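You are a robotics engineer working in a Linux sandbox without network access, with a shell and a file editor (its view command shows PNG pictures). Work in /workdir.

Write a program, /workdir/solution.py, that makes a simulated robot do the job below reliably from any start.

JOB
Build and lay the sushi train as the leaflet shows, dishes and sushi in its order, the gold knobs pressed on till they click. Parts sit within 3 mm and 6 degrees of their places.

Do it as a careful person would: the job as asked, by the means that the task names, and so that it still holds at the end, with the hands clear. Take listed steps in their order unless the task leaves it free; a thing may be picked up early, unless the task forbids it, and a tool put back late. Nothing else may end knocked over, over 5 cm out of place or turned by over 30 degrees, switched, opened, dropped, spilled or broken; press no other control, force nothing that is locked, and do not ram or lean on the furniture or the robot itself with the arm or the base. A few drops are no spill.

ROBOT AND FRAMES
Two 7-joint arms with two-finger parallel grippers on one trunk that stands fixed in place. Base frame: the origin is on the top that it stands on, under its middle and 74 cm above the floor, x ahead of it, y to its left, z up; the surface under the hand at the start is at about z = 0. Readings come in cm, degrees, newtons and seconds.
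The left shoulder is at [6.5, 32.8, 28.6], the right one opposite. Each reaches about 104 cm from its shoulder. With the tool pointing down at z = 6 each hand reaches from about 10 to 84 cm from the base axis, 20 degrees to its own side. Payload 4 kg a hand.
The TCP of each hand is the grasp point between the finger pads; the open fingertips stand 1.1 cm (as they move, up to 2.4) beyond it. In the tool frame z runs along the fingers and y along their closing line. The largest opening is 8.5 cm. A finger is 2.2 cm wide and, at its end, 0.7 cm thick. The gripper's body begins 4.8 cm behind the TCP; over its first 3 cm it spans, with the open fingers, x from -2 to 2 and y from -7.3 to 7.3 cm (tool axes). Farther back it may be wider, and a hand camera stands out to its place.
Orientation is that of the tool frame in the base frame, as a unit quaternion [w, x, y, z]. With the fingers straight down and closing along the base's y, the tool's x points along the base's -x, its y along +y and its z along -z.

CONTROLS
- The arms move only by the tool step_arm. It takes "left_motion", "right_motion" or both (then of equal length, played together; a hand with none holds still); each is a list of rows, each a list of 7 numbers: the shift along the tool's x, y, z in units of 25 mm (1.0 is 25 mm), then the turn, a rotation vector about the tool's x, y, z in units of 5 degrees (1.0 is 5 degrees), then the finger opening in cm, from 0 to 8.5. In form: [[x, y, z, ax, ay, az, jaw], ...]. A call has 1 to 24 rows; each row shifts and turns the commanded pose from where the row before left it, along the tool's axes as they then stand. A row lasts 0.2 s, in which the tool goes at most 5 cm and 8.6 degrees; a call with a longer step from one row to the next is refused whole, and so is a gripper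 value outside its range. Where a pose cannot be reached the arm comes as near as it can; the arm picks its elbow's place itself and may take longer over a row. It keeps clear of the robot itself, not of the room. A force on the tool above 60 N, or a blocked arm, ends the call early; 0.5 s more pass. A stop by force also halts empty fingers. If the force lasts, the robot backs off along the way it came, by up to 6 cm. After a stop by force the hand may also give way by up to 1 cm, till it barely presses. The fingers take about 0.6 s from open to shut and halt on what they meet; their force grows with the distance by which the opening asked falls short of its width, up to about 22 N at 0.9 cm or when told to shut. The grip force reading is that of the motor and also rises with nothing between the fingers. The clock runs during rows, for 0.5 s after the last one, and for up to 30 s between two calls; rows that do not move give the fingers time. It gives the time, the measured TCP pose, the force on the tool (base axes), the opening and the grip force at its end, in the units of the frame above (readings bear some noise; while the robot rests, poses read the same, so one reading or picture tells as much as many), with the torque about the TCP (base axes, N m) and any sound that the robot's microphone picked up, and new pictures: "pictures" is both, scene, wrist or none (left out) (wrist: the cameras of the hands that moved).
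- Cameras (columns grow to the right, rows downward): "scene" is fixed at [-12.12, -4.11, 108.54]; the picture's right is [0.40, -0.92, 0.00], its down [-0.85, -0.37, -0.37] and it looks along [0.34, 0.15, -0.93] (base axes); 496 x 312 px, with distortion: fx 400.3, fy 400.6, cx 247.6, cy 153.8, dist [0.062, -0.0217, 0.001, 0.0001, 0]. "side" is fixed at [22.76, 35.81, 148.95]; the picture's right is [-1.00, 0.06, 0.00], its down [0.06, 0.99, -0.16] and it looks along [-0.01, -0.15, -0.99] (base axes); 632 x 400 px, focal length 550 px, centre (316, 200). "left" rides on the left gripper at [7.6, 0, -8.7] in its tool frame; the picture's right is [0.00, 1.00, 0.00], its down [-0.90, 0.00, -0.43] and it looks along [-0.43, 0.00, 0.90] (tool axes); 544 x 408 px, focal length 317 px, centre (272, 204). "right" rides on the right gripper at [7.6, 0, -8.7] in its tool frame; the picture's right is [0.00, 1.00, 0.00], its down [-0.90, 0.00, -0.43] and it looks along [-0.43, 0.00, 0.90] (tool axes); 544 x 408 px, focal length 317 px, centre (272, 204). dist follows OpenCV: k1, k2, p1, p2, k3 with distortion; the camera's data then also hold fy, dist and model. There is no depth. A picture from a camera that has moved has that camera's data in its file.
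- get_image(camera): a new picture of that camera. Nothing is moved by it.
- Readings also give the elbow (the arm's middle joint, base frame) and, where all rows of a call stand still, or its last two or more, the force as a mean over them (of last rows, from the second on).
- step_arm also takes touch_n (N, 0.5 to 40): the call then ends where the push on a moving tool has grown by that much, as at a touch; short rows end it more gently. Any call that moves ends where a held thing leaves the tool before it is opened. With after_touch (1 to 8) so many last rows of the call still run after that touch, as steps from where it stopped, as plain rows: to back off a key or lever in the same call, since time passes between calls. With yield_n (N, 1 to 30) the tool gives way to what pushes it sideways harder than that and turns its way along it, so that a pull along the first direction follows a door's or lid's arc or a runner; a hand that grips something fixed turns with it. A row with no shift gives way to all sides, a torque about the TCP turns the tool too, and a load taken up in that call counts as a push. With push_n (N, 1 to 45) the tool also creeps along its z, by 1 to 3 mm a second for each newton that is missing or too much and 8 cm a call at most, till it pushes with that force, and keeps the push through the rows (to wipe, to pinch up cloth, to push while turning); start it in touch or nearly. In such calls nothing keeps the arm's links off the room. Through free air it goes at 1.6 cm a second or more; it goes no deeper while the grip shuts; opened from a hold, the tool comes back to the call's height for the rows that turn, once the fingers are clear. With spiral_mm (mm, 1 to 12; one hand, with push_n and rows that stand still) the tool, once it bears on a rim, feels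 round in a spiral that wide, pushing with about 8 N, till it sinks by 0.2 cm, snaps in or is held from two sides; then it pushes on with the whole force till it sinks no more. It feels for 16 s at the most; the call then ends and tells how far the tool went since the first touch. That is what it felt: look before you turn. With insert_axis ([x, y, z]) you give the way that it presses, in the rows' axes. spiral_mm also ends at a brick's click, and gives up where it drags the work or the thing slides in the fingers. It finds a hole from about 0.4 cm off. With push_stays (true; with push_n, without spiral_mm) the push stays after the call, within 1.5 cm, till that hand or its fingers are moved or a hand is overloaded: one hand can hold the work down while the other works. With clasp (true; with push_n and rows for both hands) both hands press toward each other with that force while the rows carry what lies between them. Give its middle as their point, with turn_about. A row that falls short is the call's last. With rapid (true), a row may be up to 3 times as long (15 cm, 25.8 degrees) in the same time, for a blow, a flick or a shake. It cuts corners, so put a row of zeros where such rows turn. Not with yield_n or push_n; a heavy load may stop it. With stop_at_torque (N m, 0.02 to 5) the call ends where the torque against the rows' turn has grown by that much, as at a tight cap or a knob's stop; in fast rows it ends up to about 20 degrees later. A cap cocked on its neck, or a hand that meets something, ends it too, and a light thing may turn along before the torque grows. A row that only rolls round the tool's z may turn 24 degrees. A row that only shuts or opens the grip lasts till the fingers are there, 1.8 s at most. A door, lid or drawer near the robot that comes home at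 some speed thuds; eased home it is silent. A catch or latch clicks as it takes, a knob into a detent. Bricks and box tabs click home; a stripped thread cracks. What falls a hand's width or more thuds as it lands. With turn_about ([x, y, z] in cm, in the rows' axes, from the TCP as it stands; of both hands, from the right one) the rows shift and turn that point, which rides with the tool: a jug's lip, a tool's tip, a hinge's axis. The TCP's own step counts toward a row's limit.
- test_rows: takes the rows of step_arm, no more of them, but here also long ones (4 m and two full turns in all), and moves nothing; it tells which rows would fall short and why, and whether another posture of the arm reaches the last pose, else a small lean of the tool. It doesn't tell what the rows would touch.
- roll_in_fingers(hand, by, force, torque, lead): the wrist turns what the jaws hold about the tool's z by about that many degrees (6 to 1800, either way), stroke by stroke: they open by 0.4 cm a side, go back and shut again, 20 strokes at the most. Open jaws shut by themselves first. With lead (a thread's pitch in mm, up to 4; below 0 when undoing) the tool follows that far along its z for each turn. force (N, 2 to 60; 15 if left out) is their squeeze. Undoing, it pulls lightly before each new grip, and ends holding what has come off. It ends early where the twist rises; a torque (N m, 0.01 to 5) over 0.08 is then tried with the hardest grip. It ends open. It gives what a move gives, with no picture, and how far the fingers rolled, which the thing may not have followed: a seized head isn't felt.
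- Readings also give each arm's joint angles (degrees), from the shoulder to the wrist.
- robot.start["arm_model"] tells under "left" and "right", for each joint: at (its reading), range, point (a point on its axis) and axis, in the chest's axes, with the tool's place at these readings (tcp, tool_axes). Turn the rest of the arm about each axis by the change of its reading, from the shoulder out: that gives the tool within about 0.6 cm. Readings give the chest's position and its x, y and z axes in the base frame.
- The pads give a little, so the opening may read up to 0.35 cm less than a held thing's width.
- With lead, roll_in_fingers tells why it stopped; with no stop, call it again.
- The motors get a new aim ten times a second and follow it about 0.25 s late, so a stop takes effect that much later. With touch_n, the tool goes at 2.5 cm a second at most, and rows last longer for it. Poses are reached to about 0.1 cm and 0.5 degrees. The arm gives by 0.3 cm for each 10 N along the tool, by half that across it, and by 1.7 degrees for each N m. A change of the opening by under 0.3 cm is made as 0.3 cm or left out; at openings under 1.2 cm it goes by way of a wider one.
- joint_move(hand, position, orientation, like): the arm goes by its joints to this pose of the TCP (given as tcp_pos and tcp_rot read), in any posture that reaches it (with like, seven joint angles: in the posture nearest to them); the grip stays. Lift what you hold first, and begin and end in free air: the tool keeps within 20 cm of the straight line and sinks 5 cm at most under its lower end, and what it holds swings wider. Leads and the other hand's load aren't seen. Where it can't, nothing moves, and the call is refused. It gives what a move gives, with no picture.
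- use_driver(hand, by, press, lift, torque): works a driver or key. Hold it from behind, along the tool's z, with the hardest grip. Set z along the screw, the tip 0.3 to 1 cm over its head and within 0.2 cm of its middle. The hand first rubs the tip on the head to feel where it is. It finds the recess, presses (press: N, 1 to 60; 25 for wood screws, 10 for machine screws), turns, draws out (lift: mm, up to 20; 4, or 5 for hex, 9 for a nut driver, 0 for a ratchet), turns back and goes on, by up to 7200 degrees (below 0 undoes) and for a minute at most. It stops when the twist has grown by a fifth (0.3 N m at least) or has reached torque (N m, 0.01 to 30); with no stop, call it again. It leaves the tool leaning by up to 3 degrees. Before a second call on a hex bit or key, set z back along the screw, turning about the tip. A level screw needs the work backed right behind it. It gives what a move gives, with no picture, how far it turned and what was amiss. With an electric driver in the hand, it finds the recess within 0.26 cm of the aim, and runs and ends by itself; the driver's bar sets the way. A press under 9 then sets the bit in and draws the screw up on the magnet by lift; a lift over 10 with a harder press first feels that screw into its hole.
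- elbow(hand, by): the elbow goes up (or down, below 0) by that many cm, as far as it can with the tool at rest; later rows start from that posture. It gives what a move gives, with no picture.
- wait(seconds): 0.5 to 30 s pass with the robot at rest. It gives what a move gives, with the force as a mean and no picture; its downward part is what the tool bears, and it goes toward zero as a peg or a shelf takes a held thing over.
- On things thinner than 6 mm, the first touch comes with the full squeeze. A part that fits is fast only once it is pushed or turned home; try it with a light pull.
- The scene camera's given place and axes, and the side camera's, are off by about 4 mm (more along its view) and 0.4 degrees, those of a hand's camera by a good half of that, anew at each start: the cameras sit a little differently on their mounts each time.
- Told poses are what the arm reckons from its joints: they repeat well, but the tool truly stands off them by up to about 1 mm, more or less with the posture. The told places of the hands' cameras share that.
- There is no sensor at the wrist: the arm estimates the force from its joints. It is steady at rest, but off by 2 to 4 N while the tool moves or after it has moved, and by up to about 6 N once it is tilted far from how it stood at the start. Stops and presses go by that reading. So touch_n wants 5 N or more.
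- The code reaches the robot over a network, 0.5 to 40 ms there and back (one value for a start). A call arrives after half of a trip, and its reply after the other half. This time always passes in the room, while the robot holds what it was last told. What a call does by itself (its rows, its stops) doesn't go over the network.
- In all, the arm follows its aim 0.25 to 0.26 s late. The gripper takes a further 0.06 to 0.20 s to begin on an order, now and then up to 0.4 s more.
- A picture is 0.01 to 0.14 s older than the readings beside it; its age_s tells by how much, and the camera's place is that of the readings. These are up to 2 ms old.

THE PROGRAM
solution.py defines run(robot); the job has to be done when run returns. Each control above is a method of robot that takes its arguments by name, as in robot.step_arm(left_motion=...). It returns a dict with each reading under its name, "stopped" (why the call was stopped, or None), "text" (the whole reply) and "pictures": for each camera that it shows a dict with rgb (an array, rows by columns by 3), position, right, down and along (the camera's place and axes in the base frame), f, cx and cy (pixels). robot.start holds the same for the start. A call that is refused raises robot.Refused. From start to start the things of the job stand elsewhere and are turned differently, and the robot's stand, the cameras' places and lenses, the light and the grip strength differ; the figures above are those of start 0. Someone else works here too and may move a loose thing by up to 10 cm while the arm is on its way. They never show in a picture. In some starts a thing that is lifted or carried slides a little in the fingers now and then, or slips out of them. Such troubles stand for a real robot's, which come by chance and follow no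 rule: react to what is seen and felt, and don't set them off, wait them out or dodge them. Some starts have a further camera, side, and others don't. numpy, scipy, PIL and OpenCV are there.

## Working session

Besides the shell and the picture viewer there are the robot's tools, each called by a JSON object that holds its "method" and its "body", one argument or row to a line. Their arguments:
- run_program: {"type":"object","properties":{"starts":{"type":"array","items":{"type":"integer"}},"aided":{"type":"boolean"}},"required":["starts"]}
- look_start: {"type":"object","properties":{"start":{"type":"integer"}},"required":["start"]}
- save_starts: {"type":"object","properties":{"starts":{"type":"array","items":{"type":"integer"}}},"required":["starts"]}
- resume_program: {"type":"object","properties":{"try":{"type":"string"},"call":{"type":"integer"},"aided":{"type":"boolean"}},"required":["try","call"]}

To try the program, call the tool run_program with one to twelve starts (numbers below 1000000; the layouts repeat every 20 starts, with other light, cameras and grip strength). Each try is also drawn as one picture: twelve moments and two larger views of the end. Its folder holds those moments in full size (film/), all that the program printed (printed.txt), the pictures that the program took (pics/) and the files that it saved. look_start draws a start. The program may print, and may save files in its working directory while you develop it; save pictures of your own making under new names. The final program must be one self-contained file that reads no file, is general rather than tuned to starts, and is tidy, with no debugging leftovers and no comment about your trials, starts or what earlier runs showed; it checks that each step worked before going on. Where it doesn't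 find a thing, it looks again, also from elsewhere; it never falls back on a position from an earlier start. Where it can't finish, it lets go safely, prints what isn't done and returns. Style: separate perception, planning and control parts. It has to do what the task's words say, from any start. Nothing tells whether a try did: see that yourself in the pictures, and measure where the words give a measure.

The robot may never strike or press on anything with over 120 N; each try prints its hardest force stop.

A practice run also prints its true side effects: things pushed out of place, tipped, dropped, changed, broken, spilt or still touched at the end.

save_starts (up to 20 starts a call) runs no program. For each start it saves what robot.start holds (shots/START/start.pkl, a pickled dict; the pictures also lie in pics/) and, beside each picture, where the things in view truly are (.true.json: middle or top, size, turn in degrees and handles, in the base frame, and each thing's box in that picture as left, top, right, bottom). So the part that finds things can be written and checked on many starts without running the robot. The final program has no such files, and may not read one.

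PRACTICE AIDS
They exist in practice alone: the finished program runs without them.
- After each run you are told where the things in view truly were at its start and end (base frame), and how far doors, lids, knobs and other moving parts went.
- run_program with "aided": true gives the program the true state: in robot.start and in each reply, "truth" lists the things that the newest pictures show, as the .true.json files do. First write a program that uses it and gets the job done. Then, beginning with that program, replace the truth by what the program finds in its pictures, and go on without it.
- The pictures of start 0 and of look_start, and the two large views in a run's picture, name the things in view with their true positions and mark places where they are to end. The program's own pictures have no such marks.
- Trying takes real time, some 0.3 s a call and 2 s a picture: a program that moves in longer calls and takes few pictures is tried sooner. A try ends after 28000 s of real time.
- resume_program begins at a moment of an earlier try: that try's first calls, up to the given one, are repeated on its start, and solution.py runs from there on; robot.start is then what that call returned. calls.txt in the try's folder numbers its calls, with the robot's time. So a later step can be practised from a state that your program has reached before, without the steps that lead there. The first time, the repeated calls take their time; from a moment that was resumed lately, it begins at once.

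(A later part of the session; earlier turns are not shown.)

{"method": "run_program", "body": {
  "starts": [1000,1001,1002,1003,1004,1005,1006,1007,1008,1009,1010,1011]
}}

```text
start 1000: the program ran to its end; ended at 1004 s after 517 calls; force stops 0; side effects: none; picture: runs/040_start1000/film.png
truly, at the start (base frame, cm): mini soy flask middle [22.0, 12.5, 3.5], turned 50.0 degrees; sign post middle [36.8, 40.5, 7.1], turned -90.0 degrees; red post sleeve middle [40.2, 43.0, 3.2], turned 179.0 degrees; sign post middle [36.8, 34.3, 7.1], turned -90.0 degrees; red post sleeve middle [33.7, 44.8, 3.2], turned 67.0 degrees; slip-on sushi sign middle [46.1, 43.0, 4.0], turned -104.0 degrees; red footed dish middle [31.9, -26.0, 2.4], turned 104.0 degrees; egg nigiri middle [38.8, -21.7, 2.5], turned -145.0 degrees; blue footed dish middle [17.5, -0.4, 1.1], turned -70.0 degrees; carrot nigiri middle [46.7, -7.0, 2.5], turned 169.0 degrees; white footed dish middle [37.8, -14.7, 2.4], turned -131.0 degrees; seaweed roll middle [48.4, -28.8, 2.5], turned -65.0 degrees; green footed dish middle [24.3, -14.0, 2.4], turned -7.0 degrees; beetroot nigiri middle [43.9, -16.0, 2.5], turned -13.0 degrees; black footed dish middle [18.1, -18.9, 1.7], turned -149.0 degrees; cucumber nigiri middle [43.5, -28.9, 2.5], turned 76.0 degrees
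truly, at the end (base frame, cm): mini soy flask middle [33.8, 6.0, 7.5], turned 20.0 degrees; sign post middle [33.8, -1.8, 11.1], turned -94.0 degrees; red post sleeve middle [33.8, -1.8, 9.0], turned 65.0 degrees; sign post middle [33.8, 13.8, 11.1], turned -135.0 degrees; red post sleeve middle [33.8, 13.8, 9.0], turned 32.0 degrees; slip-on sushi sign middle [33.8, 6.0, 12.8], turned -90.0 degrees; red footed dish middle [33.8, 18.7, 6.9], turned -121.0 degrees; egg nigiri middle [33.8, 18.7, 7.8], turned 90.0 degrees; blue footed dish middle [28.7, 12.0, 6.9], turned 45.0 degrees; carrot nigiri middle [28.6, 12.0, 7.8], turned -91.0 degrees; white footed dish middle [28.5, 5.9, 6.9], turned 3.0 degrees; seaweed roll middle [28.6, 6.1, 7.8], turned 100.0 degrees; green footed dish middle [28.6, 0.0, 6.9], turned 107.0 degrees; beetroot nigiri middle [28.6, 0.0, 7.8], turned 90.0 degrees; black footed dish middle [33.9, -6.7, 6.9], turned 104.0 degrees; cucumber nigiri middle [33.8, -6.6, 7.8], turned -90.0 degrees
carrot sushi: the carrot sushi has slid in the fingers
cucumber sushi: the cucumber sushi has slid in the fingers
the sushi train is built and laid

start 1001: the program ran to its end; ended at 996 s after 498 calls; force stops 0; side effects: none; picture: runs/040_start1001/film.png
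truly, at the start (base frame, cm): mini soy flask middle [21.4, 15.2, 3.5], turned 28.0 degrees; sign post middle [36.8, 30.5, 7.1], turned -90.0 degrees; red post sleeve middle [40.8, 26.5, 3.2], turned -115.0 degrees; sign post middle [36.8, 24.3, 7.1], turned -90.0 degrees; red post sleeve middle [29.6, 26.3, 3.2], turned -25.0 degrees; slip-on sushi sign middle [45.5, 29.0, 4.0], turned 82.0 degrees; red footed dish middle [46.1, -35.2, 2.4], turned 52.0 degrees; egg nigiri middle [43.8, -28.8, 2.5], turned 42.0 degrees; blue footed dish middle [21.1, -29.8, 2.4], turned -14.0 degrees; carrot nigiri middle [28.7, -26.3, 2.5], turned -110.0 degrees; white footed dish middle [45.2, -7.4, 2.4], turned 113.0 degrees; seaweed roll middle [43.6, -40.8, 2.5], turned 165.0 degrees; green footed dish middle [18.1, -21.0, 1.7], turned 16.0 degrees; beetroot nigiri middle [44.5, -21.3, 2.5], turned -87.0 degrees; black footed dish middle [19.2, -44.3, 1.1], turned -27.0 degrees; cucumber nigiri middle [37.2, -44.7, 0.8], turned 136.0 degrees
truly, at the end (base frame, cm): mini soy flask middle [33.8, -4.0, 7.5], turned 58.0 degrees; sign post middle [33.8, -11.8, 11.1], turned 170.0 degrees; red post sleeve middle [33.8, -11.8, 9.0], turned 174.0 degrees; sign post middle [33.8, 3.8, 11.1], turned -91.0 degrees; red post sleeve middle [33.8, 3.8, 9.0], turned -84.0 degrees; slip-on sushi sign middle [33.8, -4.0, 12.8], turned -90.0 degrees; red footed dish middle [33.8, 8.6, 6.9], turned -37.0 degrees; egg nigiri middle [33.9, 8.7, 7.8], turned -90.0 degrees; blue footed dish middle [28.6, 2.0, 6.9], turned -149.0 degrees; carrot nigiri middle [28.7, 2.0, 7.8], turned -90.0 degrees; white footed dish middle [28.5, -4.1, 6.9], turned -38.0 degrees; seaweed roll middle [28.6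, -4.0, 7.8], turned -150.0 degrees; green footed dish middle [28.5, -9.9, 6.9], turned -143.0 degrees; beetroot nigiri middle [28.7, -10.0, 7.8], turned -90.0 degrees; black footed dish middle [33.9, -16.7, 6.9], turned -105.0 degrees; cucumber nigiri middle [33.8, -16.7, 7.8], turned 91.0 degrees
beetroot sushi: the beetroot sushi has slid in the fingers
the sushi train is built and laid

start 1002: the program ran to its end; ended at 1007 s after 519 calls; force stops 0; side effects: none; picture: runs/040_start1002/film.png
truly, at the start (base frame, cm): mini soy flask middle [20.9, 9.4, 3.5], turned -149.0 degrees; sign post middle [36.8, 40.5, 7.1], turned -90.0 degrees; red post sleeve middle [41.7, 42.1, 3.2], turned 32.0 degrees; sign post middle [36.8, 34.3, 7.1], turned -90.0 degrees; red post sleeve middle [34.6, 46.6, 0.9], turned 0.0 degrees; slip-on sushi sign middle [50.0, 33.5, 3.8], turned 5.0 degrees; red footed dish middle [46.9, -33.7, 1.7], turned -7.0 degrees; egg nigiri middle [36.3, -25.0, 2.5], turned -164.0 degrees; blue footed dish middle [17.5, -29.4, 1.1], turned 25.0 degrees; carrot nigiri middle [41.2, -15.9, 2.5], turned 86.0 degrees; white footed dish middle [45.0, -3.0, 2.4], turned -152.0 degrees; seaweed roll middle [35.9, -19.8, 2.5], turned 44.0 degrees; green footed dish middle [25.6, -13.6, 2.4], turned 10.0 degrees; beetroot nigiri middle [47.4, 6.9, 2.5], turned 55.0 degrees; black footed dish middle [19.2, -4.4, 2.4], turned 15.0 degrees; cucumber nigiri middle [45.5, -18.6, 2.5], turned -124.0 degrees
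truly, at the end (base frame, cm): mini soy flask middle [33.8, 6.0, 7.5], turned -134.0 degrees; sign post middle [33.8, 13.8, 11.1], turned -151.0 degrees; red post sleeve middle [33.8, -1.8, 9.0], turned 6.0 degrees; sign post middle [33.8, -1.8, 11.1], turned -180.0 degrees; red post sleeve middle [33.8, 13.8, 9.0], turned 166.0 degrees; slip-on sushi sign middle [33.8, 6.0, 12.8], turned 90.0 degrees; red footed dish middle [33.8, 18.7, 6.9], turned -1.0 degrees; egg nigiri middle [33.8, 18.7, 7.8], turned -90.0 degrees; blue footed dish middle [28.7, 12.0, 6.9], turned -150.0 degrees; carrot nigiri middle [28.6, 12.0, 7.8], turned 91.0 degrees; white footed dish middle [28.5, 6.0, 6.9], turned 13.0 degrees; seaweed roll middle [28.6, 5.9, 7.8], turned 44.0 degrees; green footed dish middle [28.6, -0.1, 6.9], turned 131.0 degrees; beetroot nigiri middle [28.5, 0.0, 7.8], turned 91.0 degrees; black footed dish middle [33.8, -6.7, 6.9], turned -90.0 degrees; cucumber nigiri middle [33.8, -6.6, 7.8], turned -90.0 degrees
the sushi train is built and laid

start 1003: the program ran to its end; ended at 1318 s after 672 calls; force stops 0; side effects: none; picture: runs/040_start1003/film.png
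truly, at the start (base frame, cm): mini soy flask middle [16.4, 22.4, 1.0], turned 91.0 degrees; sign post middle [36.8, 30.5, 7.1], turned -90.0 degrees; red post sleeve middle [31.1, 36.1, 1.5], turned 169.0 degrees; sign post middle [36.8, 24.3, 7.1], turned -90.0 degrees; red post sleeve middle [36.2, 38.7, 0.9], turned 171.0 degrees; slip-on sushi sign middle [48.3, 24.3, 4.0], turned -153.0 degrees; red footed dish middle [45.7, -39.5, 2.4], turned -102.0 degrees; egg nigiri middle [44.3, -32.1, 2.5], turned -15.0 degrees; blue footed dish middle [20.9, -36.9, 2.4], turned 155.0 degrees; carrot nigiri middle [49.8, -11.0, 0.6], turned 91.0 degrees; white footed dish middle [32.8, -24.5, 2.4], turned -90.0 degrees; seaweed roll middle [50.7, -31.7, 0.9], turned -92.0 degrees; green footed dish middle [22.1, -19.4, 2.4], turned 179.0 degrees; beetroot nigiri middle [44.3, -18.1, 2.5], turned -68.0 degrees; black footed dish middle [19.3, -42.8, 2.4], turned 100.0 degrees; cucumber nigiri middle [42.7, -29.0, 2.5], turned 8.0 degrees
truly, at the end (base frame, cm): mini soy flask middle [33.7, -4.0, 7.5], turned 21.0 degrees; sign post middle [33.8, -11.8, 11.1], turned 164.0 degrees; red post sleeve middle [33.8, 3.8, 9.0], turned 5.0 degrees; sign post middle [33.8, 3.8, 11.1], turned -149.0 degrees; red post sleeve middle [33.8, -11.8, 9.0], turned 4.0 degrees; slip-on sushi sign middle [33.8, -4.0, 12.8], turned -90.0 degrees; red footed dish middle [33.8, 8.8, 6.9], turned -163.0 degrees; egg nigiri middle [33.8, 8.8, 7.8], turned -89.0 degrees; blue footed dish middle [28.6, 2.0, 6.9], turned -56.0 degrees; carrot nigiri middle [28.7, 2.0, 7.8], turned -90.0 degrees; white footed dish middle [28.7, -4.1, 6.9], turned -60.0 degrees; seaweed roll middle [28.7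, -4.0, 7.8], turned 71.0 degrees; green footed dish middle [28.6, -10.1, 6.9], turned -90.0 degrees; beetroot nigiri middle [28.8, -10.0, 7.8], turned 89.0 degrees; black footed dish middle [33.9, -16.7, 6.9], turned 84.0 degrees; cucumber nigiri middle [33.8, -16.7, 7.8], turned 90.0 degrees
soy flask: the soy flask has slid in the fingers
right knob: the right knob has slipped out of the fingers
beetroot sushi: the beetroot sushi has slid in the fingers
the sushi train is built and laid

start 1004: the program ran to its end; ended at 1056 s after 533 calls; force stops 0; side effects: none; picture: runs/040_start1004/film.png
truly, at the start (base frame, cm): mini soy flask middle [20.5, 41.1, 3.5], turned -100.0 degrees; sign post middle [31.8, 45.5, 7.1], turned -90.0 degrees; red post sleeve middle [32.8, 34.6, 3.2], turned -75.0 degrees; sign post middle [31.8, 39.3, 7.1], turned -90.0 degrees; red post sleeve middle [30.6, 42.8, 3.2], turned -168.0 degrees; slip-on sushi sign middle [32.2, 53.2, 0.8], turned 177.0 degrees; red footed dish middle [32.6, -16.7, 2.4], turned -78.0 degrees; egg nigiri middle [27.7, -26.5, 2.5], turned 49.0 degrees; blue footed dish middle [12.5, -5.2, 1.1], turned 48.0 degrees; carrot nigiri middle [40.7, -4.7, 2.5], turned 25.0 degrees; white footed dish middle [27.8, -9.5, 2.4], turned -90.0 degrees; seaweed roll middle [42.3, -24.5, 2.5], turned -24.0 degrees; green footed dish middle [12.5, -24.8, 1.1], turned -1.0 degrees; beetroot nigiri middle [39.2, 5.5, 2.5], turned -14.0 degrees; black footed dish middle [21.8, -9.3, 2.4], turned -96.0 degrees; cucumber nigiri middle [38.2, -14.1, 2.5], turned 130.0 degrees
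truly, at the end (base frame, cm): mini soy flask middle [28.7, 11.0, 7.5], turned 155.0 degrees; sign post middle [28.7, 18.8, 11.1], turned 165.0 degrees; red post sleeve middle [28.7, 18.8, 9.0], turned -81.0 degrees; sign post middle [28.7, 3.2, 11.1], turned -89.0 degrees; red post sleeve middle [28.8, 3.2, 9.0], turned -11.0 degrees; slip-on sushi sign middle [28.7, 11.0, 12.8], turned -90.0 degrees; red footed dish middle [28.7, 23.7, 6.9], turned -77.0 degrees; egg nigiri middle [28.8, 23.8, 7.8], turned 90.0 degrees; blue footed dish middle [23.5, 17.1, 6.9], turned -150.0 degrees; carrot nigiri middle [23.7, 17.1, 7.8], turned 90.0 degrees; white footed dish middle [23.5, 11.0, 6.9], turned 30.0 degrees; seaweed roll middle [23.5, 11.0, 7.8], turned 127.0 degrees; green footed dish middle [23.5, 5.1, 6.9], turned 137.0 degrees; beetroot nigiri middle [23.5, 5.0, 7.8], turned 90.0 degrees; black footed dish middle [28.7, -1.8, 6.9], turned -172.0 degrees; cucumber nigiri middle [28.7, -1.6, 7.8], turned -90.0 degrees
the sushi train is built and laid

start 1005: the program ran to its end; ended at 1056 s after 499 calls; force stops 0; side effects: none; picture: runs/040_start1005/film.png
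truly, at the start (base frame, cm): mini soy flask middle [18.6, 27.3, 3.5], turned -132.0 degrees; sign post middle [31.8, 30.5, 7.1], turned -90.0 degrees; red post sleeve middle [26.8, 34.1, 3.2], turned -75.0 degrees; sign post middle [31.8, 24.3, 7.1], turned -90.0 degrees; red post sleeve middle [34.0, 20.3, 3.2], turned -90.0 degrees; slip-on sushi sign middle [39.8, 33.6, 4.0], turned -49.0 degrees; red footed dish middle [40.1, -37.2, 2.4], turned -70.0 degrees; egg nigiri middle [38.0, -43.9, 0.8], turned 8.0 degrees; blue footed dish middle [14.2, -22.4, 2.4], turned 175.0 degrees; carrot nigiri middle [40.9, -26.4, 2.5], turned -110.0 degrees; white footed dish middle [40.2, -9.1, 2.4], turned -65.0 degrees; seaweed roll middle [41.7, -42.3, 2.5], turned 129.0 degrees; green footed dish middle [14.5, -31.1, 2.4], turned 54.0 degrees; beetroot nigiri middle [28.2, -25.1, 2.5], turned -54.0 degrees; black footed dish middle [17.2, -14.4, 2.4], turned -91.0 degrees; cucumber nigiri middle [31.9, -40.5, 2.5], turned 0.0 degrees
truly, at the end (base frame, cm): mini soy flask middle [28.7, -3.9, 7.5], turned -131.0 degrees; sign post middle [28.8, 3.8, 11.1], turned -105.0 degrees; red post sleeve middle [28.8, -11.9, 9.0], turned -53.0 degrees; sign post middle [28.8, -11.8, 11.1], turned -102.0 degrees; red post sleeve middle [28.8, 3.7, 9.0], turned -103.0 degrees; slip-on sushi sign middle [28.8, -4.1, 12.8], turned -90.0 degrees; red footed dish middle [28.8, 8.8, 6.9], turned 95.0 degrees; egg nigiri middle [28.9, 8.7, 7.8], turned 90.0 degrees; blue footed dish middle [23.5, 2.0, 6.9], turned 11.0 degrees; carrot nigiri middle [23.6, 2.0, 7.8], turned -90.0 degrees; white footed dish middle [23.6, -4.0, 6.9], turned 145.0 degrees; seaweed roll middle [23.7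, -4.0, 7.8], turned -125.0 degrees; green footed dish middle [23.6, -10.1, 6.9], turned -67.0 degrees; beetroot nigiri middle [23.5, -10.0, 7.8], turned -90.0 degrees; black footed dish middle [28.9, -16.6, 6.9], turned -16.0 degrees; cucumber nigiri middle [28.8, -16.6, 7.8], turned -90.0 degrees
green dish: the green dish has slid in the fingers
the sushi train is built and laid

start 1006: the program ran to its end; ended at 930 s after 464 calls; force stops 0; side effects: none; picture: runs/040_start1006/film.png
truly, at the start (base frame, cm): mini soy flask middle [28.7, 20.5, 3.5], turned -112.0 degrees; sign post middle [36.8, 25.5, 7.1], turned -90.0 degrees; red post sleeve middle [33.7, 16.1, 3.2], turned -113.0 degrees; sign post middle [36.8, 19.3, 7.1], turned -90.0 degrees; red post sleeve middle [33.7, 20.1, 3.2], turned 37.0 degrees; slip-on sushi sign middle [47.2, 21.0, 4.0], turned -132.0 degrees; red footed dish middle [46.8, -38.4, 2.4], turned 60.0 degrees; egg nigiri middle [47.5, -45.4, 2.5], turned -53.0 degrees; blue footed dish middle [19.0, -30.9, 2.4], turned 139.0 degrees; carrot nigiri middle [46.1, -20.0, 2.5], turned 154.0 degrees; white footed dish middle [33.1, -31.2, 2.4], turned 21.0 degrees; seaweed roll middle [41.6, -43.8, 2.5], turned -4.0 degrees; green footed dish middle [23.5, -46.0, 2.4], turned -4.0 degrees; beetroot nigiri middle [45.6, -7.7, 2.5], turned 151.0 degrees; black footed dish middle [18.1, -22.9, 1.7], turned -81.0 degrees; cucumber nigiri middle [30.2, -46.4, 2.5], turned 163.0 degrees
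truly, at the end (base frame, cm): mini soy flask middle [33.8, -9.0, 7.5], turned -126.0 degrees; sign post middle [33.8, -1.2, 11.1], turned -106.0 degrees; red post sleeve middle [33.8, -1.2, 9.0], turned -54.0 degrees; sign post middle [33.8, -16.8, 11.1], turned -161.0 degrees; red post sleeve middle [33.8, -16.8, 9.0], turned 19.0 degrees; slip-on sushi sign middle [33.8, -9.0, 12.8], turned -90.0 degrees; red footed dish middle [33.8, 3.8, 6.9], turned -134.0 degrees; egg nigiri middle [33.8, 3.7, 7.8], turned 90.0 degrees; blue footed dish middle [28.5, -3.1, 6.9], turned 19.0 degrees; carrot nigiri middle [28.6, -2.9, 7.8], turned -90.0 degrees; white footed dish middle [28.6, -9.0, 6.9], turned -144.0 degrees; seaweed roll middle [28.5, -8.9, 7.8], turned -19.0 degrees; green footed dish middle [28.5, -15.0, 6.9], turned 175.0 degrees; beetroot nigiri middle [28.6, -15.0, 7.8], turned 90.0 degrees; black footed dish middle [33.9, -21.7, 6.9], turned -73.0 degrees; cucumber nigiri middle [33.8, -21.6, 7.8], turned 90.0 degrees
the sushi train is built and laid

start 1007: the program ran to its end; ended at 943 s after 477 calls; force stops 0; side effects: none; picture: runs/040_start1007/film.png
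truly, at the start (base frame, cm): mini soy flask middle [17.7, -4.4, 1.8], turned -116.0 degrees; sign post middle [36.8, 30.5, 7.1], turned -90.0 degrees; red post sleeve middle [32.1, 25.5, 3.2], turned -74.0 degrees; sign post middle [36.8, 24.3, 7.1], turned -90.0 degrees; red post sleeve middle [30.5, 36.7, 1.5], turned -41.0 degrees; slip-on sushi sign middle [47.2, 27.6, 4.0], turned 49.0 degrees; red footed dish middle [49.5, -33.4, 1.7], turned -67.0 degrees; egg nigiri middle [29.5, -40.9, 2.5], turned 114.0 degrees; blue footed dish middle [22.7, 8.4, 2.4], turned -179.0 degrees; carrot nigiri middle [45.5, -1.3, 2.5], turned 168.0 degrees; white footed dish middle [44.9, -11.3, 2.4], turned -170.0 degrees; seaweed roll middle [42.7, -40.5, 2.5], turned -96.0 degrees; green footed dish middle [18.1, -42.9, 1.7], turned 32.0 degrees; beetroot nigiri middle [36.0, -25.8, 2.5], turned 31.0 degrees; black footed dish middle [21.5, -21.2, 2.4], turned -118.0 degrees; cucumber nigiri middle [41.6, -31.5, 2.5], turned -30.0 degrees
truly, at the end (base frame, cm): mini soy flask middle [33.8, -4.0, 7.5], turned -86.0 degrees; sign post middle [33.8, -11.8, 11.1], turned -120.0 degrees; red post sleeve middle [33.8, -11.8, 9.0], turned 150.0 degrees; sign post middle [33.8, 3.8, 11.1], turned -92.0 degrees; red post sleeve middle [33.8, 3.8, 9.0], turned -16.0 degrees; slip-on sushi sign middle [33.8, -4.0, 12.8], turned 90.0 degrees; red footed dish middle [33.8, 8.7, 6.9], turned -150.0 degrees; egg nigiri middle [33.9, 8.7, 7.8], turned -90.0 degrees; blue footed dish middle [28.5, 2.0, 6.9], turned 166.0 degrees; carrot nigiri middle [28.6, 1.9, 7.8], turned 89.0 degrees; white footed dish middle [28.6, -4.0, 6.9], turned 41.0 degrees; seaweed roll middle [28.5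, -3.9, 7.8], turned -36.0 degrees; green footed dish middle [28.5, -10.0, 6.9], turned 119.0 degrees; beetroot nigiri middle [28.7, -10.0, 7.8], turned 91.0 degrees; black footed dish middle [33.7, -16.7, 6.9], turned 168.0 degrees; cucumber nigiri middle [33.8, -16.7, 7.8], turned 90.0 degrees
the sushi train is built and laid

start 1008: the program ran to its end; ended at 957 s after 502 calls; force stops 0; side effects: none; picture: runs/040_start1008/film.png
truly, at the start (base frame, cm): mini soy flask middle [9.1, 11.1, 1.8], turned 13.0 degrees; sign post middle [36.8, 30.5, 7.1], turned -90.0 degrees; red post sleeve middle [47.5, 19.1, 3.2], turned 81.0 degrees; sign post middle [36.8, 24.3, 7.1], turned -90.0 degrees; red post sleeve middle [41.0, 27.2, 3.2], turned -167.0 degrees; slip-on sushi sign middle [46.0, 34.2, 4.0], turned -77.0 degrees; red footed dish middle [45.1, -39.6, 2.4], turned -73.0 degrees; egg nigiri middle [32.0, -35.8, 2.5], turned -174.0 degrees; blue footed dish middle [20.0, -40.8, 2.4], turned 97.0 degrees; carrot nigiri middle [46.4, -20.4, 2.5], turned -162.0 degrees; white footed dish middle [36.8, -24.0, 2.4], turned -30.0 degrees; seaweed roll middle [47.6, -29.1, 2.5], turned -52.0 degrees; green footed dish middle [22.3, -20.6, 2.4], turned 91.0 degrees; beetroot nigiri middle [45.2, -24.5, 2.5], turned -55.0 degrees; black footed dish middle [28.3, -25.1, 2.4], turned 51.0 degrees; cucumber nigiri middle [43.3, -28.9, 2.5], turned -99.0 degrees
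truly, at the end (base frame, cm): mini soy flask middle [33.7, -4.0, 7.5], turned -62.0 degrees; sign post middle [33.8, 3.8, 11.1], turned -145.0 degrees; sign post middle [33.8, -11.8, 11.1], turned -109.0 degrees; red post sleeve middle [33.8, 3.8, 9.0], turned 151.0 degrees; slip-on sushi sign middle [33.8, -4.0, 12.8], turned -90.0 degrees; red footed dish middle [33.7, 8.7, 6.9], turned -134.0 degrees; egg nigiri middle [33.8, 8.7, 7.8], turned -90.0 degrees; blue footed dish middle [28.6, 2.0, 6.9], turned -38.0 degrees; carrot nigiri middle [28.5, 2.0, 7.8], turned -90.0 degrees; white footed dish middle [28.5, -3.9, 6.9], turned 86.0 degrees; seaweed roll middle [28.6, -4.0, 7.8], turned 131.0 degrees; green footed dish middle [28.5, -10.0, 6.9], turned -134.0 degrees; beetroot nigiri middle [28.6, -10.0, 7.8], turned 90.0 degrees; black footed dish middle [33.9, -16.8, 6.9], turned -26.0 degrees; cucumber nigiri middle [33.8, -16.7, 7.8], turned 90.0 degrees; gold post knob middle [33.8, -11.8, 16.4], turned 90.0 degrees
roll sushi: the roll sushi has slid in the fingers
roll sushi: the fingers missed the roll sushi
the sushi train is built and laid

start 1009: the program ran to its end; ended at 1274 s after 726 calls; force stops 0; side effects: none; picture: runs/040_start1009/film.png
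truly, at the start (base frame, cm): mini soy flask middle [17.7, 23.8, 1.8], turned 26.0 degrees; sign post middle [36.8, 45.5, 7.1], turned -90.0 degrees; red post sleeve middle [48.5, 45.0, 3.2], turned 84.0 degrees; sign post middle [36.8, 39.3, 7.1], turned -90.0 degrees; red post sleeve middle [33.8, 38.6, 3.2], turned -63.0 degrees; slip-on sushi sign middle [44.3, 38.5, 4.0], turned -90.0 degrees; red footed dish middle [38.4, -14.3, 2.4], turned 30.0 degrees; egg nigiri middle [33.7, -26.9, 2.5], turned -25.0 degrees; blue footed dish middle [21.6, -16.5, 2.4], turned -4.0 degrees; carrot nigiri middle [46.2, -9.2, 2.5], turned 95.0 degrees; white footed dish middle [32.8, -9.5, 2.4], turned -90.0 degrees; seaweed roll middle [44.3, -24.8, 2.5], turned 79.0 degrees; green footed dish middle [18.1, -9.6, 1.7], turned -93.0 degrees; beetroot nigiri middle [46.0, 4.9, 2.5], turned -35.0 degrees; black footed dish middle [26.6, -16.1, 2.4], turned -90.0 degrees; cucumber nigiri middle [36.0, -21.7, 2.5], turned 99.0 degrees
truly, at the end (base frame, cm): mini soy flask middle [33.5, 13.4, 7.5], turned 28.0 degrees; sign post middle [33.9, 20.8, 11.1], turned 179.0 degrees; red post sleeve middle [33.8, 5.2, 7.2], turned 56.0 degrees; sign post middle [33.9, 5.2, 11.1], turned 165.0 degrees; red post sleeve middle [33.9, 20.8, 7.2], turned -126.0 degrees; slip-on sushi sign middle [33.9, 13.0, 11.7], turned -90.0 degrees; red footed dish middle [39.1, 33.8, 2.4], turned -165.0 degrees; egg nigiri middle [33.7, -26.9, 2.5], turned -25.0 degrees; blue footed dish middle [21.6, -16.5, 2.4], turned -4.0 degrees; carrot nigiri middle [46.2, -9.2, 2.5], turned 95.0 degrees; white footed dish middle [32.8, -9.5, 2.4], turned -90.0 degrees; seaweed roll middle [44.3, -24.8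, 2.5], turned 79.0 degrees; green footed dish middle [18.0, -9.6, 1.6], turned -95.0 degrees; beetroot nigiri middle [46.0, 4.9, 2.5], turned -35.0 degrees; black footed dish middle [26.6, -16.1, 2.4], turned -90.0 degrees; cucumber nigiri middle [36.0, -21.7, 2.5], turned 99.0 degrees
soy flask: the soy flask does not go into its place
left post: the left post is a little off from where it was seen
sign: the sign has slid in the fingers
sign: the sign has slipped out of the fingers
red dish: the red dish does not go into its place
red dish: the red dish does not go into its place
red dish: the red dish does not go into its place
red dish: the red dish does not go into its place
red dish: the red dish does not go into its place
red dish: the red dish has slipped out of the fingers
red dish: the red dish does not go into its place
red dish: the red dish does not go into its place
red dish: the red dish does not go into its place
giving up: Setback('the red dish could not be put in its place')
not done: red dish, blue dish, white dish, green dish, black dish, egg sushi, carrot sushi, roll sushi, beetroot sushi, cucumber sushi

start 1010: the program ran to its end; ended at 1077 s after 537 calls; force stops 0; side effects: none; picture: runs/040_start1010/film.png
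truly, at the start (base frame, cm): mini soy flask middle [25.2, 36.5, 1.8], turned -20.0 degrees; sign post middle [36.8, 30.5, 7.1], turned -90.0 degrees; red post sleeve middle [35.4, 34.9, 3.2], turned -25.0 degrees; sign post middle [36.8, 24.3, 7.1], turned -90.0 degrees; red post sleeve middle [49.9, 24.6, 1.5], turned 44.0 degrees; slip-on sushi sign middle [42.3, 36.4, 3.8], turned 72.0 degrees; red footed dish middle [49.5, -29.8, 1.7], turned 105.0 degrees; egg nigiri middle [39.1, -44.3, 0.8], turned 81.0 degrees; blue footed dish middle [20.5, -37.3, 2.4], turned 53.0 degrees; carrot nigiri middle [46.7, -2.6, 2.5], turned -24.0 degrees; white footed dish middle [45.9, -7.9, 2.4], turned 103.0 degrees; seaweed roll middle [38.5, -35.3, 2.5], turned -105.0 degrees; green footed dish middle [19.4, -18.9, 2.4], turned 1.0 degrees; beetroot nigiri middle [47.4, -23.1, 2.5], turned 30.0 degrees; black footed dish middle [17.5, -27.1, 1.1], turned -65.0 degrees; cucumber nigiri middle [41.8, -33.2, 2.5], turned 76.0 degrees
truly, at the end (base frame, cm): mini soy flask middle [33.8, -4.1, 7.5], turned -35.0 degrees; sign post middle [33.8, -11.8, 11.1], turned -87.0 degrees; red post sleeve middle [33.8, 3.9, 9.0], turned -31.0 degrees; sign post middle [33.8, 3.8, 11.1], turned -150.0 degrees; red post sleeve middle [33.8, -11.8, 9.0], turned -73.0 degrees; slip-on sushi sign middle [33.8, -3.9, 12.8], turned 90.0 degrees; red footed dish middle [33.8, 8.8, 6.9], turned -51.0 degrees; egg nigiri middle [33.8, 8.7, 7.8], turned -90.0 degrees; blue footed dish middle [28.5, 2.1, 6.9], turned -157.0 degrees; carrot nigiri middle [28.5, 2.0, 7.8], turned -90.0 degrees; white footed dish middle [28.7, -4.0, 6.9], turned 88.0 degrees; seaweed roll middle [28.6,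 -4.0, 7.8], turned 16.0 degrees; green footed dish middle [28.6, -10.0, 6.9], turned 151.0 degrees; beetroot nigiri middle [28.6, -9.9, 7.8], turned 90.0 degrees; black footed dish middle [33.8, -16.8, 6.9], turned -95.0 degrees; cucumber nigiri middle [33.8, -16.8, 7.8], turned -90.0 degrees
beetroot sushi: the beetroot sushi has slid in the fingers
the sushi train is built and laid

start 1011: the program ran to its end; ended at 1048 s after 522 calls; force stops 0; side effects: none; picture: runs/040_start1011/film.png
truly, at the start (base frame, cm): mini soy flask middle [22.7, 11.0, 3.5], turned -142.0 degrees; sign post middle [36.8, 30.5, 7.1], turned -90.0 degrees; red post sleeve middle [30.3, 30.5, 3.2], turned -90.0 degrees; sign post middle [36.8, 24.3, 7.1], turned -90.0 degrees; red post sleeve middle [34.3, 37.4, 0.9], turned -28.0 degrees; slip-on sushi sign middle [48.4, 29.8, 4.0], turned -39.0 degrees; red footed dish middle [48.3, -39.6, 2.4], turned -42.0 degrees; egg nigiri middle [38.6, -32.2, 2.5], turned -53.0 degrees; blue footed dish middle [24.7, -43.9, 1.6], turned 174.0 degrees; carrot nigiri middle [35.0, -24.0, 2.5], turned 42.0 degrees; white footed dish middle [45.2, -24.0, 2.4], turned 124.0 degrees; seaweed roll middle [37.0, -41.4, 2.5], turned 75.0 degrees; green footed dish middle [20.7, -37.1, 2.4], turned 26.0 degrees; beetroot nigiri middle [46.5, -5.6, 2.5], turned 167.0 degrees; black footed dish middle [21.4, -7.5, 2.4], turned -62.0 degrees; cucumber nigiri middle [41.7, -44.9, 0.6], turned 1.0 degrees
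truly, at the end (base frame, cm): mini soy flask middle [33.8, -4.0, 7.5], turned -156.0 degrees; sign post middle [33.8, 3.8, 11.1], turned -165.0 degrees; red post sleeve middle [33.8, -11.8, 9.0], turned -180.0 degrees; sign post middle [33.8, -11.8, 11.1], turned -123.0 degrees; red post sleeve middle [33.8, 3.8, 9.0], turned -103.0 degrees; slip-on sushi sign middle [33.8, -3.9, 12.8], turned -90.0 degrees; red footed dish middle [33.8, 8.7, 6.9], turned 140.0 degrees; egg nigiri middle [33.8, 8.8, 7.8], turned 90.0 degrees; blue footed dish middle [28.5, 2.0, 6.9], turned -22.0 degrees; carrot nigiri middle [28.5, 2.0, 7.8], turned 91.0 degrees; white footed dish middle [28.5, -3.9, 6.9], turned -41.0 degrees; seaweed roll middle [28.6, -4.0, 7.8], turned -150.0 degrees; green footed dish middle [28.7, -10.0, 6.9], turned -168.0 degrees; beetroot nigiri middle [28.6, -10.0, 7.8], turned -90.0 degrees; black footed dish middle [33.9, -16.7, 6.9], turned 120.0 degrees; cucumber nigiri middle [33.9, -16.7, 7.8], turned -90.0 degrees
white dish: the white dish is not where it was seen
the sushi train is built and laid
```

```bash
cd /workdir; cat src/40_views.py; ls runs/040_start1009/pics | head -30 | tr '\n' ' '
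```

```text
# ======================================================================================
# Perception: pictures, and outlines fitted to their edges
# ======================================================================================

Outline = namedtuple('Outline', 'points tangents normals mixes')
Outline.__doc__ = """Points on edges; along each normal this mix of a view's layers falls."""

BRIGHTER, BLUER, GREENER, PALER = np.diag([1, 1, -0.2, 0.2])
WHOLE = np.s_[0:9999, 0:9999]


def sample(image, pixels):
    """Values of an image at pixel coordinates (... x 2)."""
    flat = (pixels.reshape(-1, 2) - 0.5).astype(np.float32)
    grid = np.resize(flat, (len(flat) // 1024 + 1, 1024, 2))
    values = cv2.remap(image, grid, None, cv2.INTER_LINEAR, borderMode=cv2.BORDER_CONSTANT)
    return values.reshape(-1, *image.shape[2:])[:len(flat)].reshape(pixels.shape[:-1] + image.shape[2:])


def tones_of(image):
    """Each pixel's log brightness, and its log red and log blue over its green."""
    red, green, blue = np.moveaxis(np.log(image + np.float32(0.03)), -1, 0)
    return np.stack([(red + green + blue) / 3, red - green, blue - green], -1)


def told_camera(picture):
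    axes = np.stack([picture['right'], picture['down'], picture['along']], 1)
    return shift(*picture['position']) @ spin(Rotation.from_matrix(axes).as_rotvec(degrees=True))


class View:
    """A picture, the pose of its camera and the pieces of the robot that may be in the way."""

    def __init__(self, picture, camera, robot_solids=()):
        self.camera, self.robot_solids = camera, list(robot_solids)
        self.focal, self.centre = picture['f'], np.array([picture['cx'], picture['cy']])
        self.image = cv2.GaussianBlur(picture['rgb'].astype(np.float32) / 255, (0, 0), 0.7)
        self.size = np.array(self.image.shape[1::-1])

    @cached_property
    def layers(self):
        """Brightness, blue, and the two colour tones."""
        return np.dstack([self.image.mean(-1), self.image[..., 2], tones_of(self.image)[..., 1:]])

    def depth_of(self, points):
        return (points - origin(self.camera)) @ self.camera[:3, 2]

    def project(self, points):
        local = (points - origin(self.camera)) @ self.camera[:3, :3]
        return self.centre + self.focal * local[..., :2] / np.maximum(local[..., 2:], 0.5)

    def shows(self, point):
        return (np.abs(self.project(point) - self.size / 2) < self.size / 2 - 10).all()

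    def rays(self, pixels):
        slopes = (pixels - self.centre) / self.focal
        return np.concatenate([slopes, np.ones_like(slopes[..., :1])], -1) @ self.camera[:3, :3].T

    def on_level(self, pixels, height):
        """The points at a height that the pixels show."""
        rays = self.rays(pixels)
        return origin(self.camera) + rays * ((height - self.camera[2, 3]) / np.minimum(rays[..., 2], -0.02))[..., None]

    def window(self, points, within=WHOLE):
        """The rows and columns that hold the points, or None if they are out of sight."""
        pixels = self.project(points)
        low = np.maximum(pixels.min(0), [within[1].start, within[0].start]).astype(int)
        high = np.min([pixels.max(0) + 1, [within[1].stop, within[0].stop], self.size], axis=0).astype(int)
        if (low < high).all() and self.depth_of(points).max() > 0.5:
            return np.s_[low[1]:high[1], low[0]:high[0]]
        return None

    def depths(self, solids, within=WHOLE):
        """For each pixel, how far along the camera's axis the nearest of the solids is."""
        depths = np.full(self.image.shape[:2], np.inf, np.float32)
        for solid in solids:
            window = self.window(solid_corners(solid), within)
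            if window:
                rays = np.float32(self.rays(np.dstack(np.mgrid[window][::-1]) + 0.5))
                depths[window] = np.minimum(depths[window], ray_entries(solid, origin(self.camera), rays))
        return depths[within]

    def silhouettes(self, solids, margin=0):
        return grown(np.isfinite(self.depths(solids)), margin)

    def hidden(self, solids=()):
        return self.silhouettes(self.robot_solids + list(solids), 2)


def grown(mask, margin):
    return cv2.dilate(mask.astype(np.uint8), np.ones((2 * margin + 1,) * 2, np.uint8)) > 0


def joined(outlines):
    return Outline(*map(np.concatenate, zip(*outlines)))


def line_outline(start, end, count, normal, mix):
    points = np.linspace(start, end, count)
    return Outline(points, *(np.tile(row, (count, 1)) for row in (unit(points[-1] - points[0]), normal, mix)))


def ring_outline(radius, height, mix, centre=(0, 0), count=24):
    normals = circle(1, 0, count)
    return Outline(circle(radius, height, count, centre), np.cross(EZ, normals), normals, np.tile(mix, (count, 1)))


def find_edges(view, outline, pose, reach, hidden):
    """For each outline point in plain sight: its index, the pixel of its edge and the edge's normal."""
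    points = apply(pose, outline.points)
    pixels = view.project(points)
    along = unit(view.project(points + 0.01 * outline.tangents @ pose[:3, :3].T) - pixels)
    across = along[:, ::-1] * [1, -1]
    outward = view.project(points + 0.01 * outline.normals @ pose[:3, :3].T) - pixels
    across *= np.sign((outward * across).sum(1))[:, None]
    steps = np.arange(-reach - 0.5, reach + 0.6, 0.25)
    probes = pixels[:, None] + steps[:, None] * across[:, None]
    values = (sample(view.layers, probes) * outline.mixes[:, None]).sum(-1)
    falls = (values[:, :-2] - values[:, 2:]) * 2
    peak = falls[:, 1:-1].argmax(1) + 1
    before, top, after = (falls[np.arange(len(peak)), peak + k] for k in (-1, 0, 1))
    offsets = steps[peak + 1] + 0.125 * np.clip((before - after) / (before - 2 * top + after - 1e-9), -1, 1)
    plain = sample((~hidden).astype(np.float32), probes).min(1) > 0.99
    index = np.flatnonzero(plain & (top > 0.008) & (top >= before) & (top >= after))
    return index, (pixels + offsets[:, None] * across)[index], across[index]


def nudge(change):
    return shift(*np.moveaxis(change[..., :3], -1, 0)) @ spin(change[..., 3:])


def fit_outline(sights, pose, spread, reaches):
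    """The pose that lays outlines on the edges of views, and how many of their points then lie on an edge.

    sights: triples of a view, an outline and a mask of hidden pixels; spread: how far the pose may be
    off in its own three shifts and three turns; reaches: how many pixels each round searches.
    """
    change, spread = np.zeros(6), np.maximum(spread, 1e-4)
    for reach in reaches:
        edges = [find_edges(view, outline, pose @ nudge(change), reach, hidden) for view, outline, hidden in sights]
        for _ in range(3):
            trials = pose @ nudge(change + np.eye(7, 6, -1) * 1e-3)
            misses = np.hstack([((view.project(apply(trials, outline.points[index])) - pixels) * across).sum(-1)
                                for (view, outline, _), (index, pixels, across) in zip(sights, edges)])
            slopes = (misses[1:] - misses[0]) * 1e3
            weighted = slopes / (1 + (misses[0] / (reach / 4)) ** 2) / 0.4 ** 2
            change -= np.linalg.solve(weighted @ slopes.T + np.diag(spread ** -2.0),
                                      weighted @ misses[0] + change / spread ** 2)
    return pose @ nudge(change), int((np.abs(misses[0]) < 0.7).sum())


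def pad_outline(opening):
    """The edges of the dark pads as the hand's own camera sees them, in the tool frame."""
    tip, inner, x = fingertip(opening) + 0.04, opening / 2 + 0.01, PAD_HALF_WIDTH
    slope = np.arctan2(CAMERA_MOUNT[0, 3] - x, tip - CAMERA_MOUNT[2, 3])
    nose = np.array([x, 0, tip]) + PAD_CORNER * np.array([np.cos(slope) - 1, 0, np.sin(slope) - 1])
    lines = []
    for s in (-1, 1):
        y, back = s * inner, s * (inner + PAD_THICKNESS)
        lines += [(nose + [0, y + 0.2 * s, 0], nose + [0, y + 0.5 * s, 0], 4, EZ),
                  ((-0.6, y, tip), (0.6, y, tip), 7, -s * EY),
                  ((-x, y, tip - 0.6), (-x, y, tip - 3.3), 12, -s * EY),
                  ((x, back, tip - 0.4), (x, back, tip - 0.8), 3, s * EY),
                  ((x, y + 0.22 * s, tip - PAD_LENGTH), (x, y + 0.5 * s, tip - PAD_LENGTH), 4, EZ)]
    return joined(line_outline(*line, -BRIGHTER) for line in lines)


def calibrate_camera(pictures, opening):
    """A camera's pose on its hand, from how the pads appear in some of its pictures."""
    views, back = [View(picture, np.eye(4)) for picture in pictures], inverse(CAMERA_MOUNT)
    points, tangents, normals, mixes = pad_outline(opening)
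    outline = Outline(apply(back, points), tangents @ back[:3, :3].T, normals @ back[:3, :3].T, mixes)
    pose, count = fit_outline([(view, outline, view.hidden()) for view in views], np.eye(4),
                              np.array([0.2, 0.2, 0.3, 0.2, 0.2, 0.2]) / len(views) ** 0.5, (14, 10, 6, 4, 3, 2, 2))
    if count < 0.35 * len(points) * len(views):
        raise Setback('the fingers are not seen where they should be')
    return CAMERA_MOUNT @ inverse(pose)


@lru_cache(maxsize=None)
def belt_outline():
    """The edges of the white slats, as far as no seat lies on them, and of the sockets, in the base's frame."""
    straight, half_turn = 2 * BASE_HALF_LENGTH, np.pi * BELT_RADIUS
    lines = [ring_outline(0.52, SOCKET_TOP, -BRIGHTER, (0, y)) for y in (-POST_Y, POST_Y)]
    for end, run in product((0, 180), SLAT_PHASE + np.arange(SLATS // 2) * 2 * (straight + half_turn) / SLATS):
        bend = 180 * max(run - straight, 0) / half_turn
        slat = (turn('z', end) @ shift(0, min(run, straight) - BASE_HALF_LENGTH, BELT_TOP)
                @ turn('z', -bend) @ shift(-BELT_RADIUS))
        middle, way, side = origin(slat), slat[:3, 0], slat[:3, 1]
        for s in (-1, 1):
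            flank, tip, span = middle + 0.33 * s * side, middle + 1.61 * s * way, 0.7 if bend else 1.3
            lines += [line_outline(flank - 1.3 * way, flank + span * way, 7, s * side, BRIGHTER),
                      line_outline(tip - 0.15 * side, tip + 0.15 * side, 3, s * way, BLUER)]
    outline = joined(lines)
    free = np.linalg.norm(outline.points[:, None, :2] - SEATS, axis=-1).min(1) > 1.85
    return Outline(*(field[free] for field in outline))


def board_outline(eye):
    """The border between the green board and the table as seen from a point, both in the board's frame."""
    lines = []
    for normal in circle(1, 0, 4).round():
        along, half = np.cross(EZ, normal), np.r_[BOARD_HALF, 0]
        middle, reach = normal * half, along * (half - 0.5)
        middle[2] = BOARD_TOP if (eye - middle) @ normal < 0 else 0
        lines.append(line_outline(middle - reach, middle + reach, int(2 * np.abs(reach).sum()), normal, GREENER))
    return joined(lines)


def leaflet_outline():
    """The leaflet's lower edge and the lower ends of its sides, from the middle of that edge."""
    half, slope = LEAFLET_SIZE[1] / 2, turn('y', -LEAFLET_SLOPE)[:3, 0]
    return joined([line_outline(-half * EY, half * EY, 42, -EX, PALER)]
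                  + [line_outline(s * half * EY, s * half * EY + 5 * slope, 12, s * EY, PALER) for s in (-1, 1)])


def contrast(view, outline, poses, gap):
    """For each pose, the sum of how clearly the picture falls across the outline, from a gap inside to one outside."""
    plain = (~view.hidden()).astype(np.float32)
    inside, outside = (view.project(apply(poses, outline.points + s * gap * outline.normals)) for s in (-1, 1))
    falls = ((sample(view.layers, inside) - sample(view.layers, outside)) * outline.mixes).sum(-1)
    return (np.clip(falls / 0.06, -1, 1) * (sample(plain, inside) * sample(plain, outside) > 0.99)).sum(-1)


def spread_over(pose, xs, ys, headings):
    x, y, heading = np.array(list(product(xs, ys, headings))).T
    return pose @ shift(x, y) @ turn('z', heading)


def find_board(view):
    """The board's rough pose from an overview of the table, or None."""
    pose = shift(35, 0)
    for step, count in ((2.0, 12), (0.5, 4)):
        steps = step * np.arange(-count, count + 1)
        poses = spread_over(pose, steps[np.abs(steps) < 17], steps, 2 * steps[np.abs(steps) < 11])
        outline = board_outline(apply(inverse(pose), origin(view.camera)))
        scores = contrast(view, Outline(*(field[::2] for field in outline)), poses, 0.5 + step / 2)
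        pose = poses[scores.argmax()]
    return pose if scores.max() > 25 else None


def fit_board(views, board):
    base = placed(board, BASE_SOLIDS[:1])
    sights = [(view, board_outline(apply(inverse(board), origin(view.camera))), view.hidden(base)) for view in views]
    return fit_outline(sights, board, [1.5, 1.5, 0, 0, 0, 2], (16, 12, 8, 4, 3, 2))[0]


def fit_base(view, base, solids=()):
    """The belt base's pose as one view shows it, or None if too little of it is seen."""
    sights = [(view, belt_outline(), view.hidden(solids))]
    pose, count = fit_outline(sights, base, [0.3, 0.3, 0.06, 0.13, 0.13, 0.5], (4, 3, 2, 2))
    return shift(*apply(pose, BELT_TOP * EZ)[:2]) @ turn('z', heading_of(pose[:3, 0])) if count > 80 else None


def find_leaflet(views, board):
    """The pose of the middle of the leaflet's lower edge, which runs along the far side of the board."""
    poses = spread_over(board, np.arange(16, 24, 0.4), np.arange(-16, 17), np.arange(-8, 9))
    scores = sum(contrast(view, leaflet_outline(), poses, 0.4) for view in views)
    return poses[scores.argmax()] if scores.max() > 20 else board @ shift(BOARD_HALF[0] + 2.4)
000_left.json 000_left.png 000_right.json 000_right.png 000_scene.json 000_scene.png 000_side.json 000_side.png 002_scene.json 002_scene.png 003_scene.json 003_scene.png 008_right.json 008_right.png 010_right.json 010_right.png 013_right.json 013_right.png 015_right.json 015_right.png 019_left.json 019_left.png 021_left.json 021_left.png 024_left.json 024_left.png 026_left.json 026_left.png 030_right.json 030_right.png 
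```

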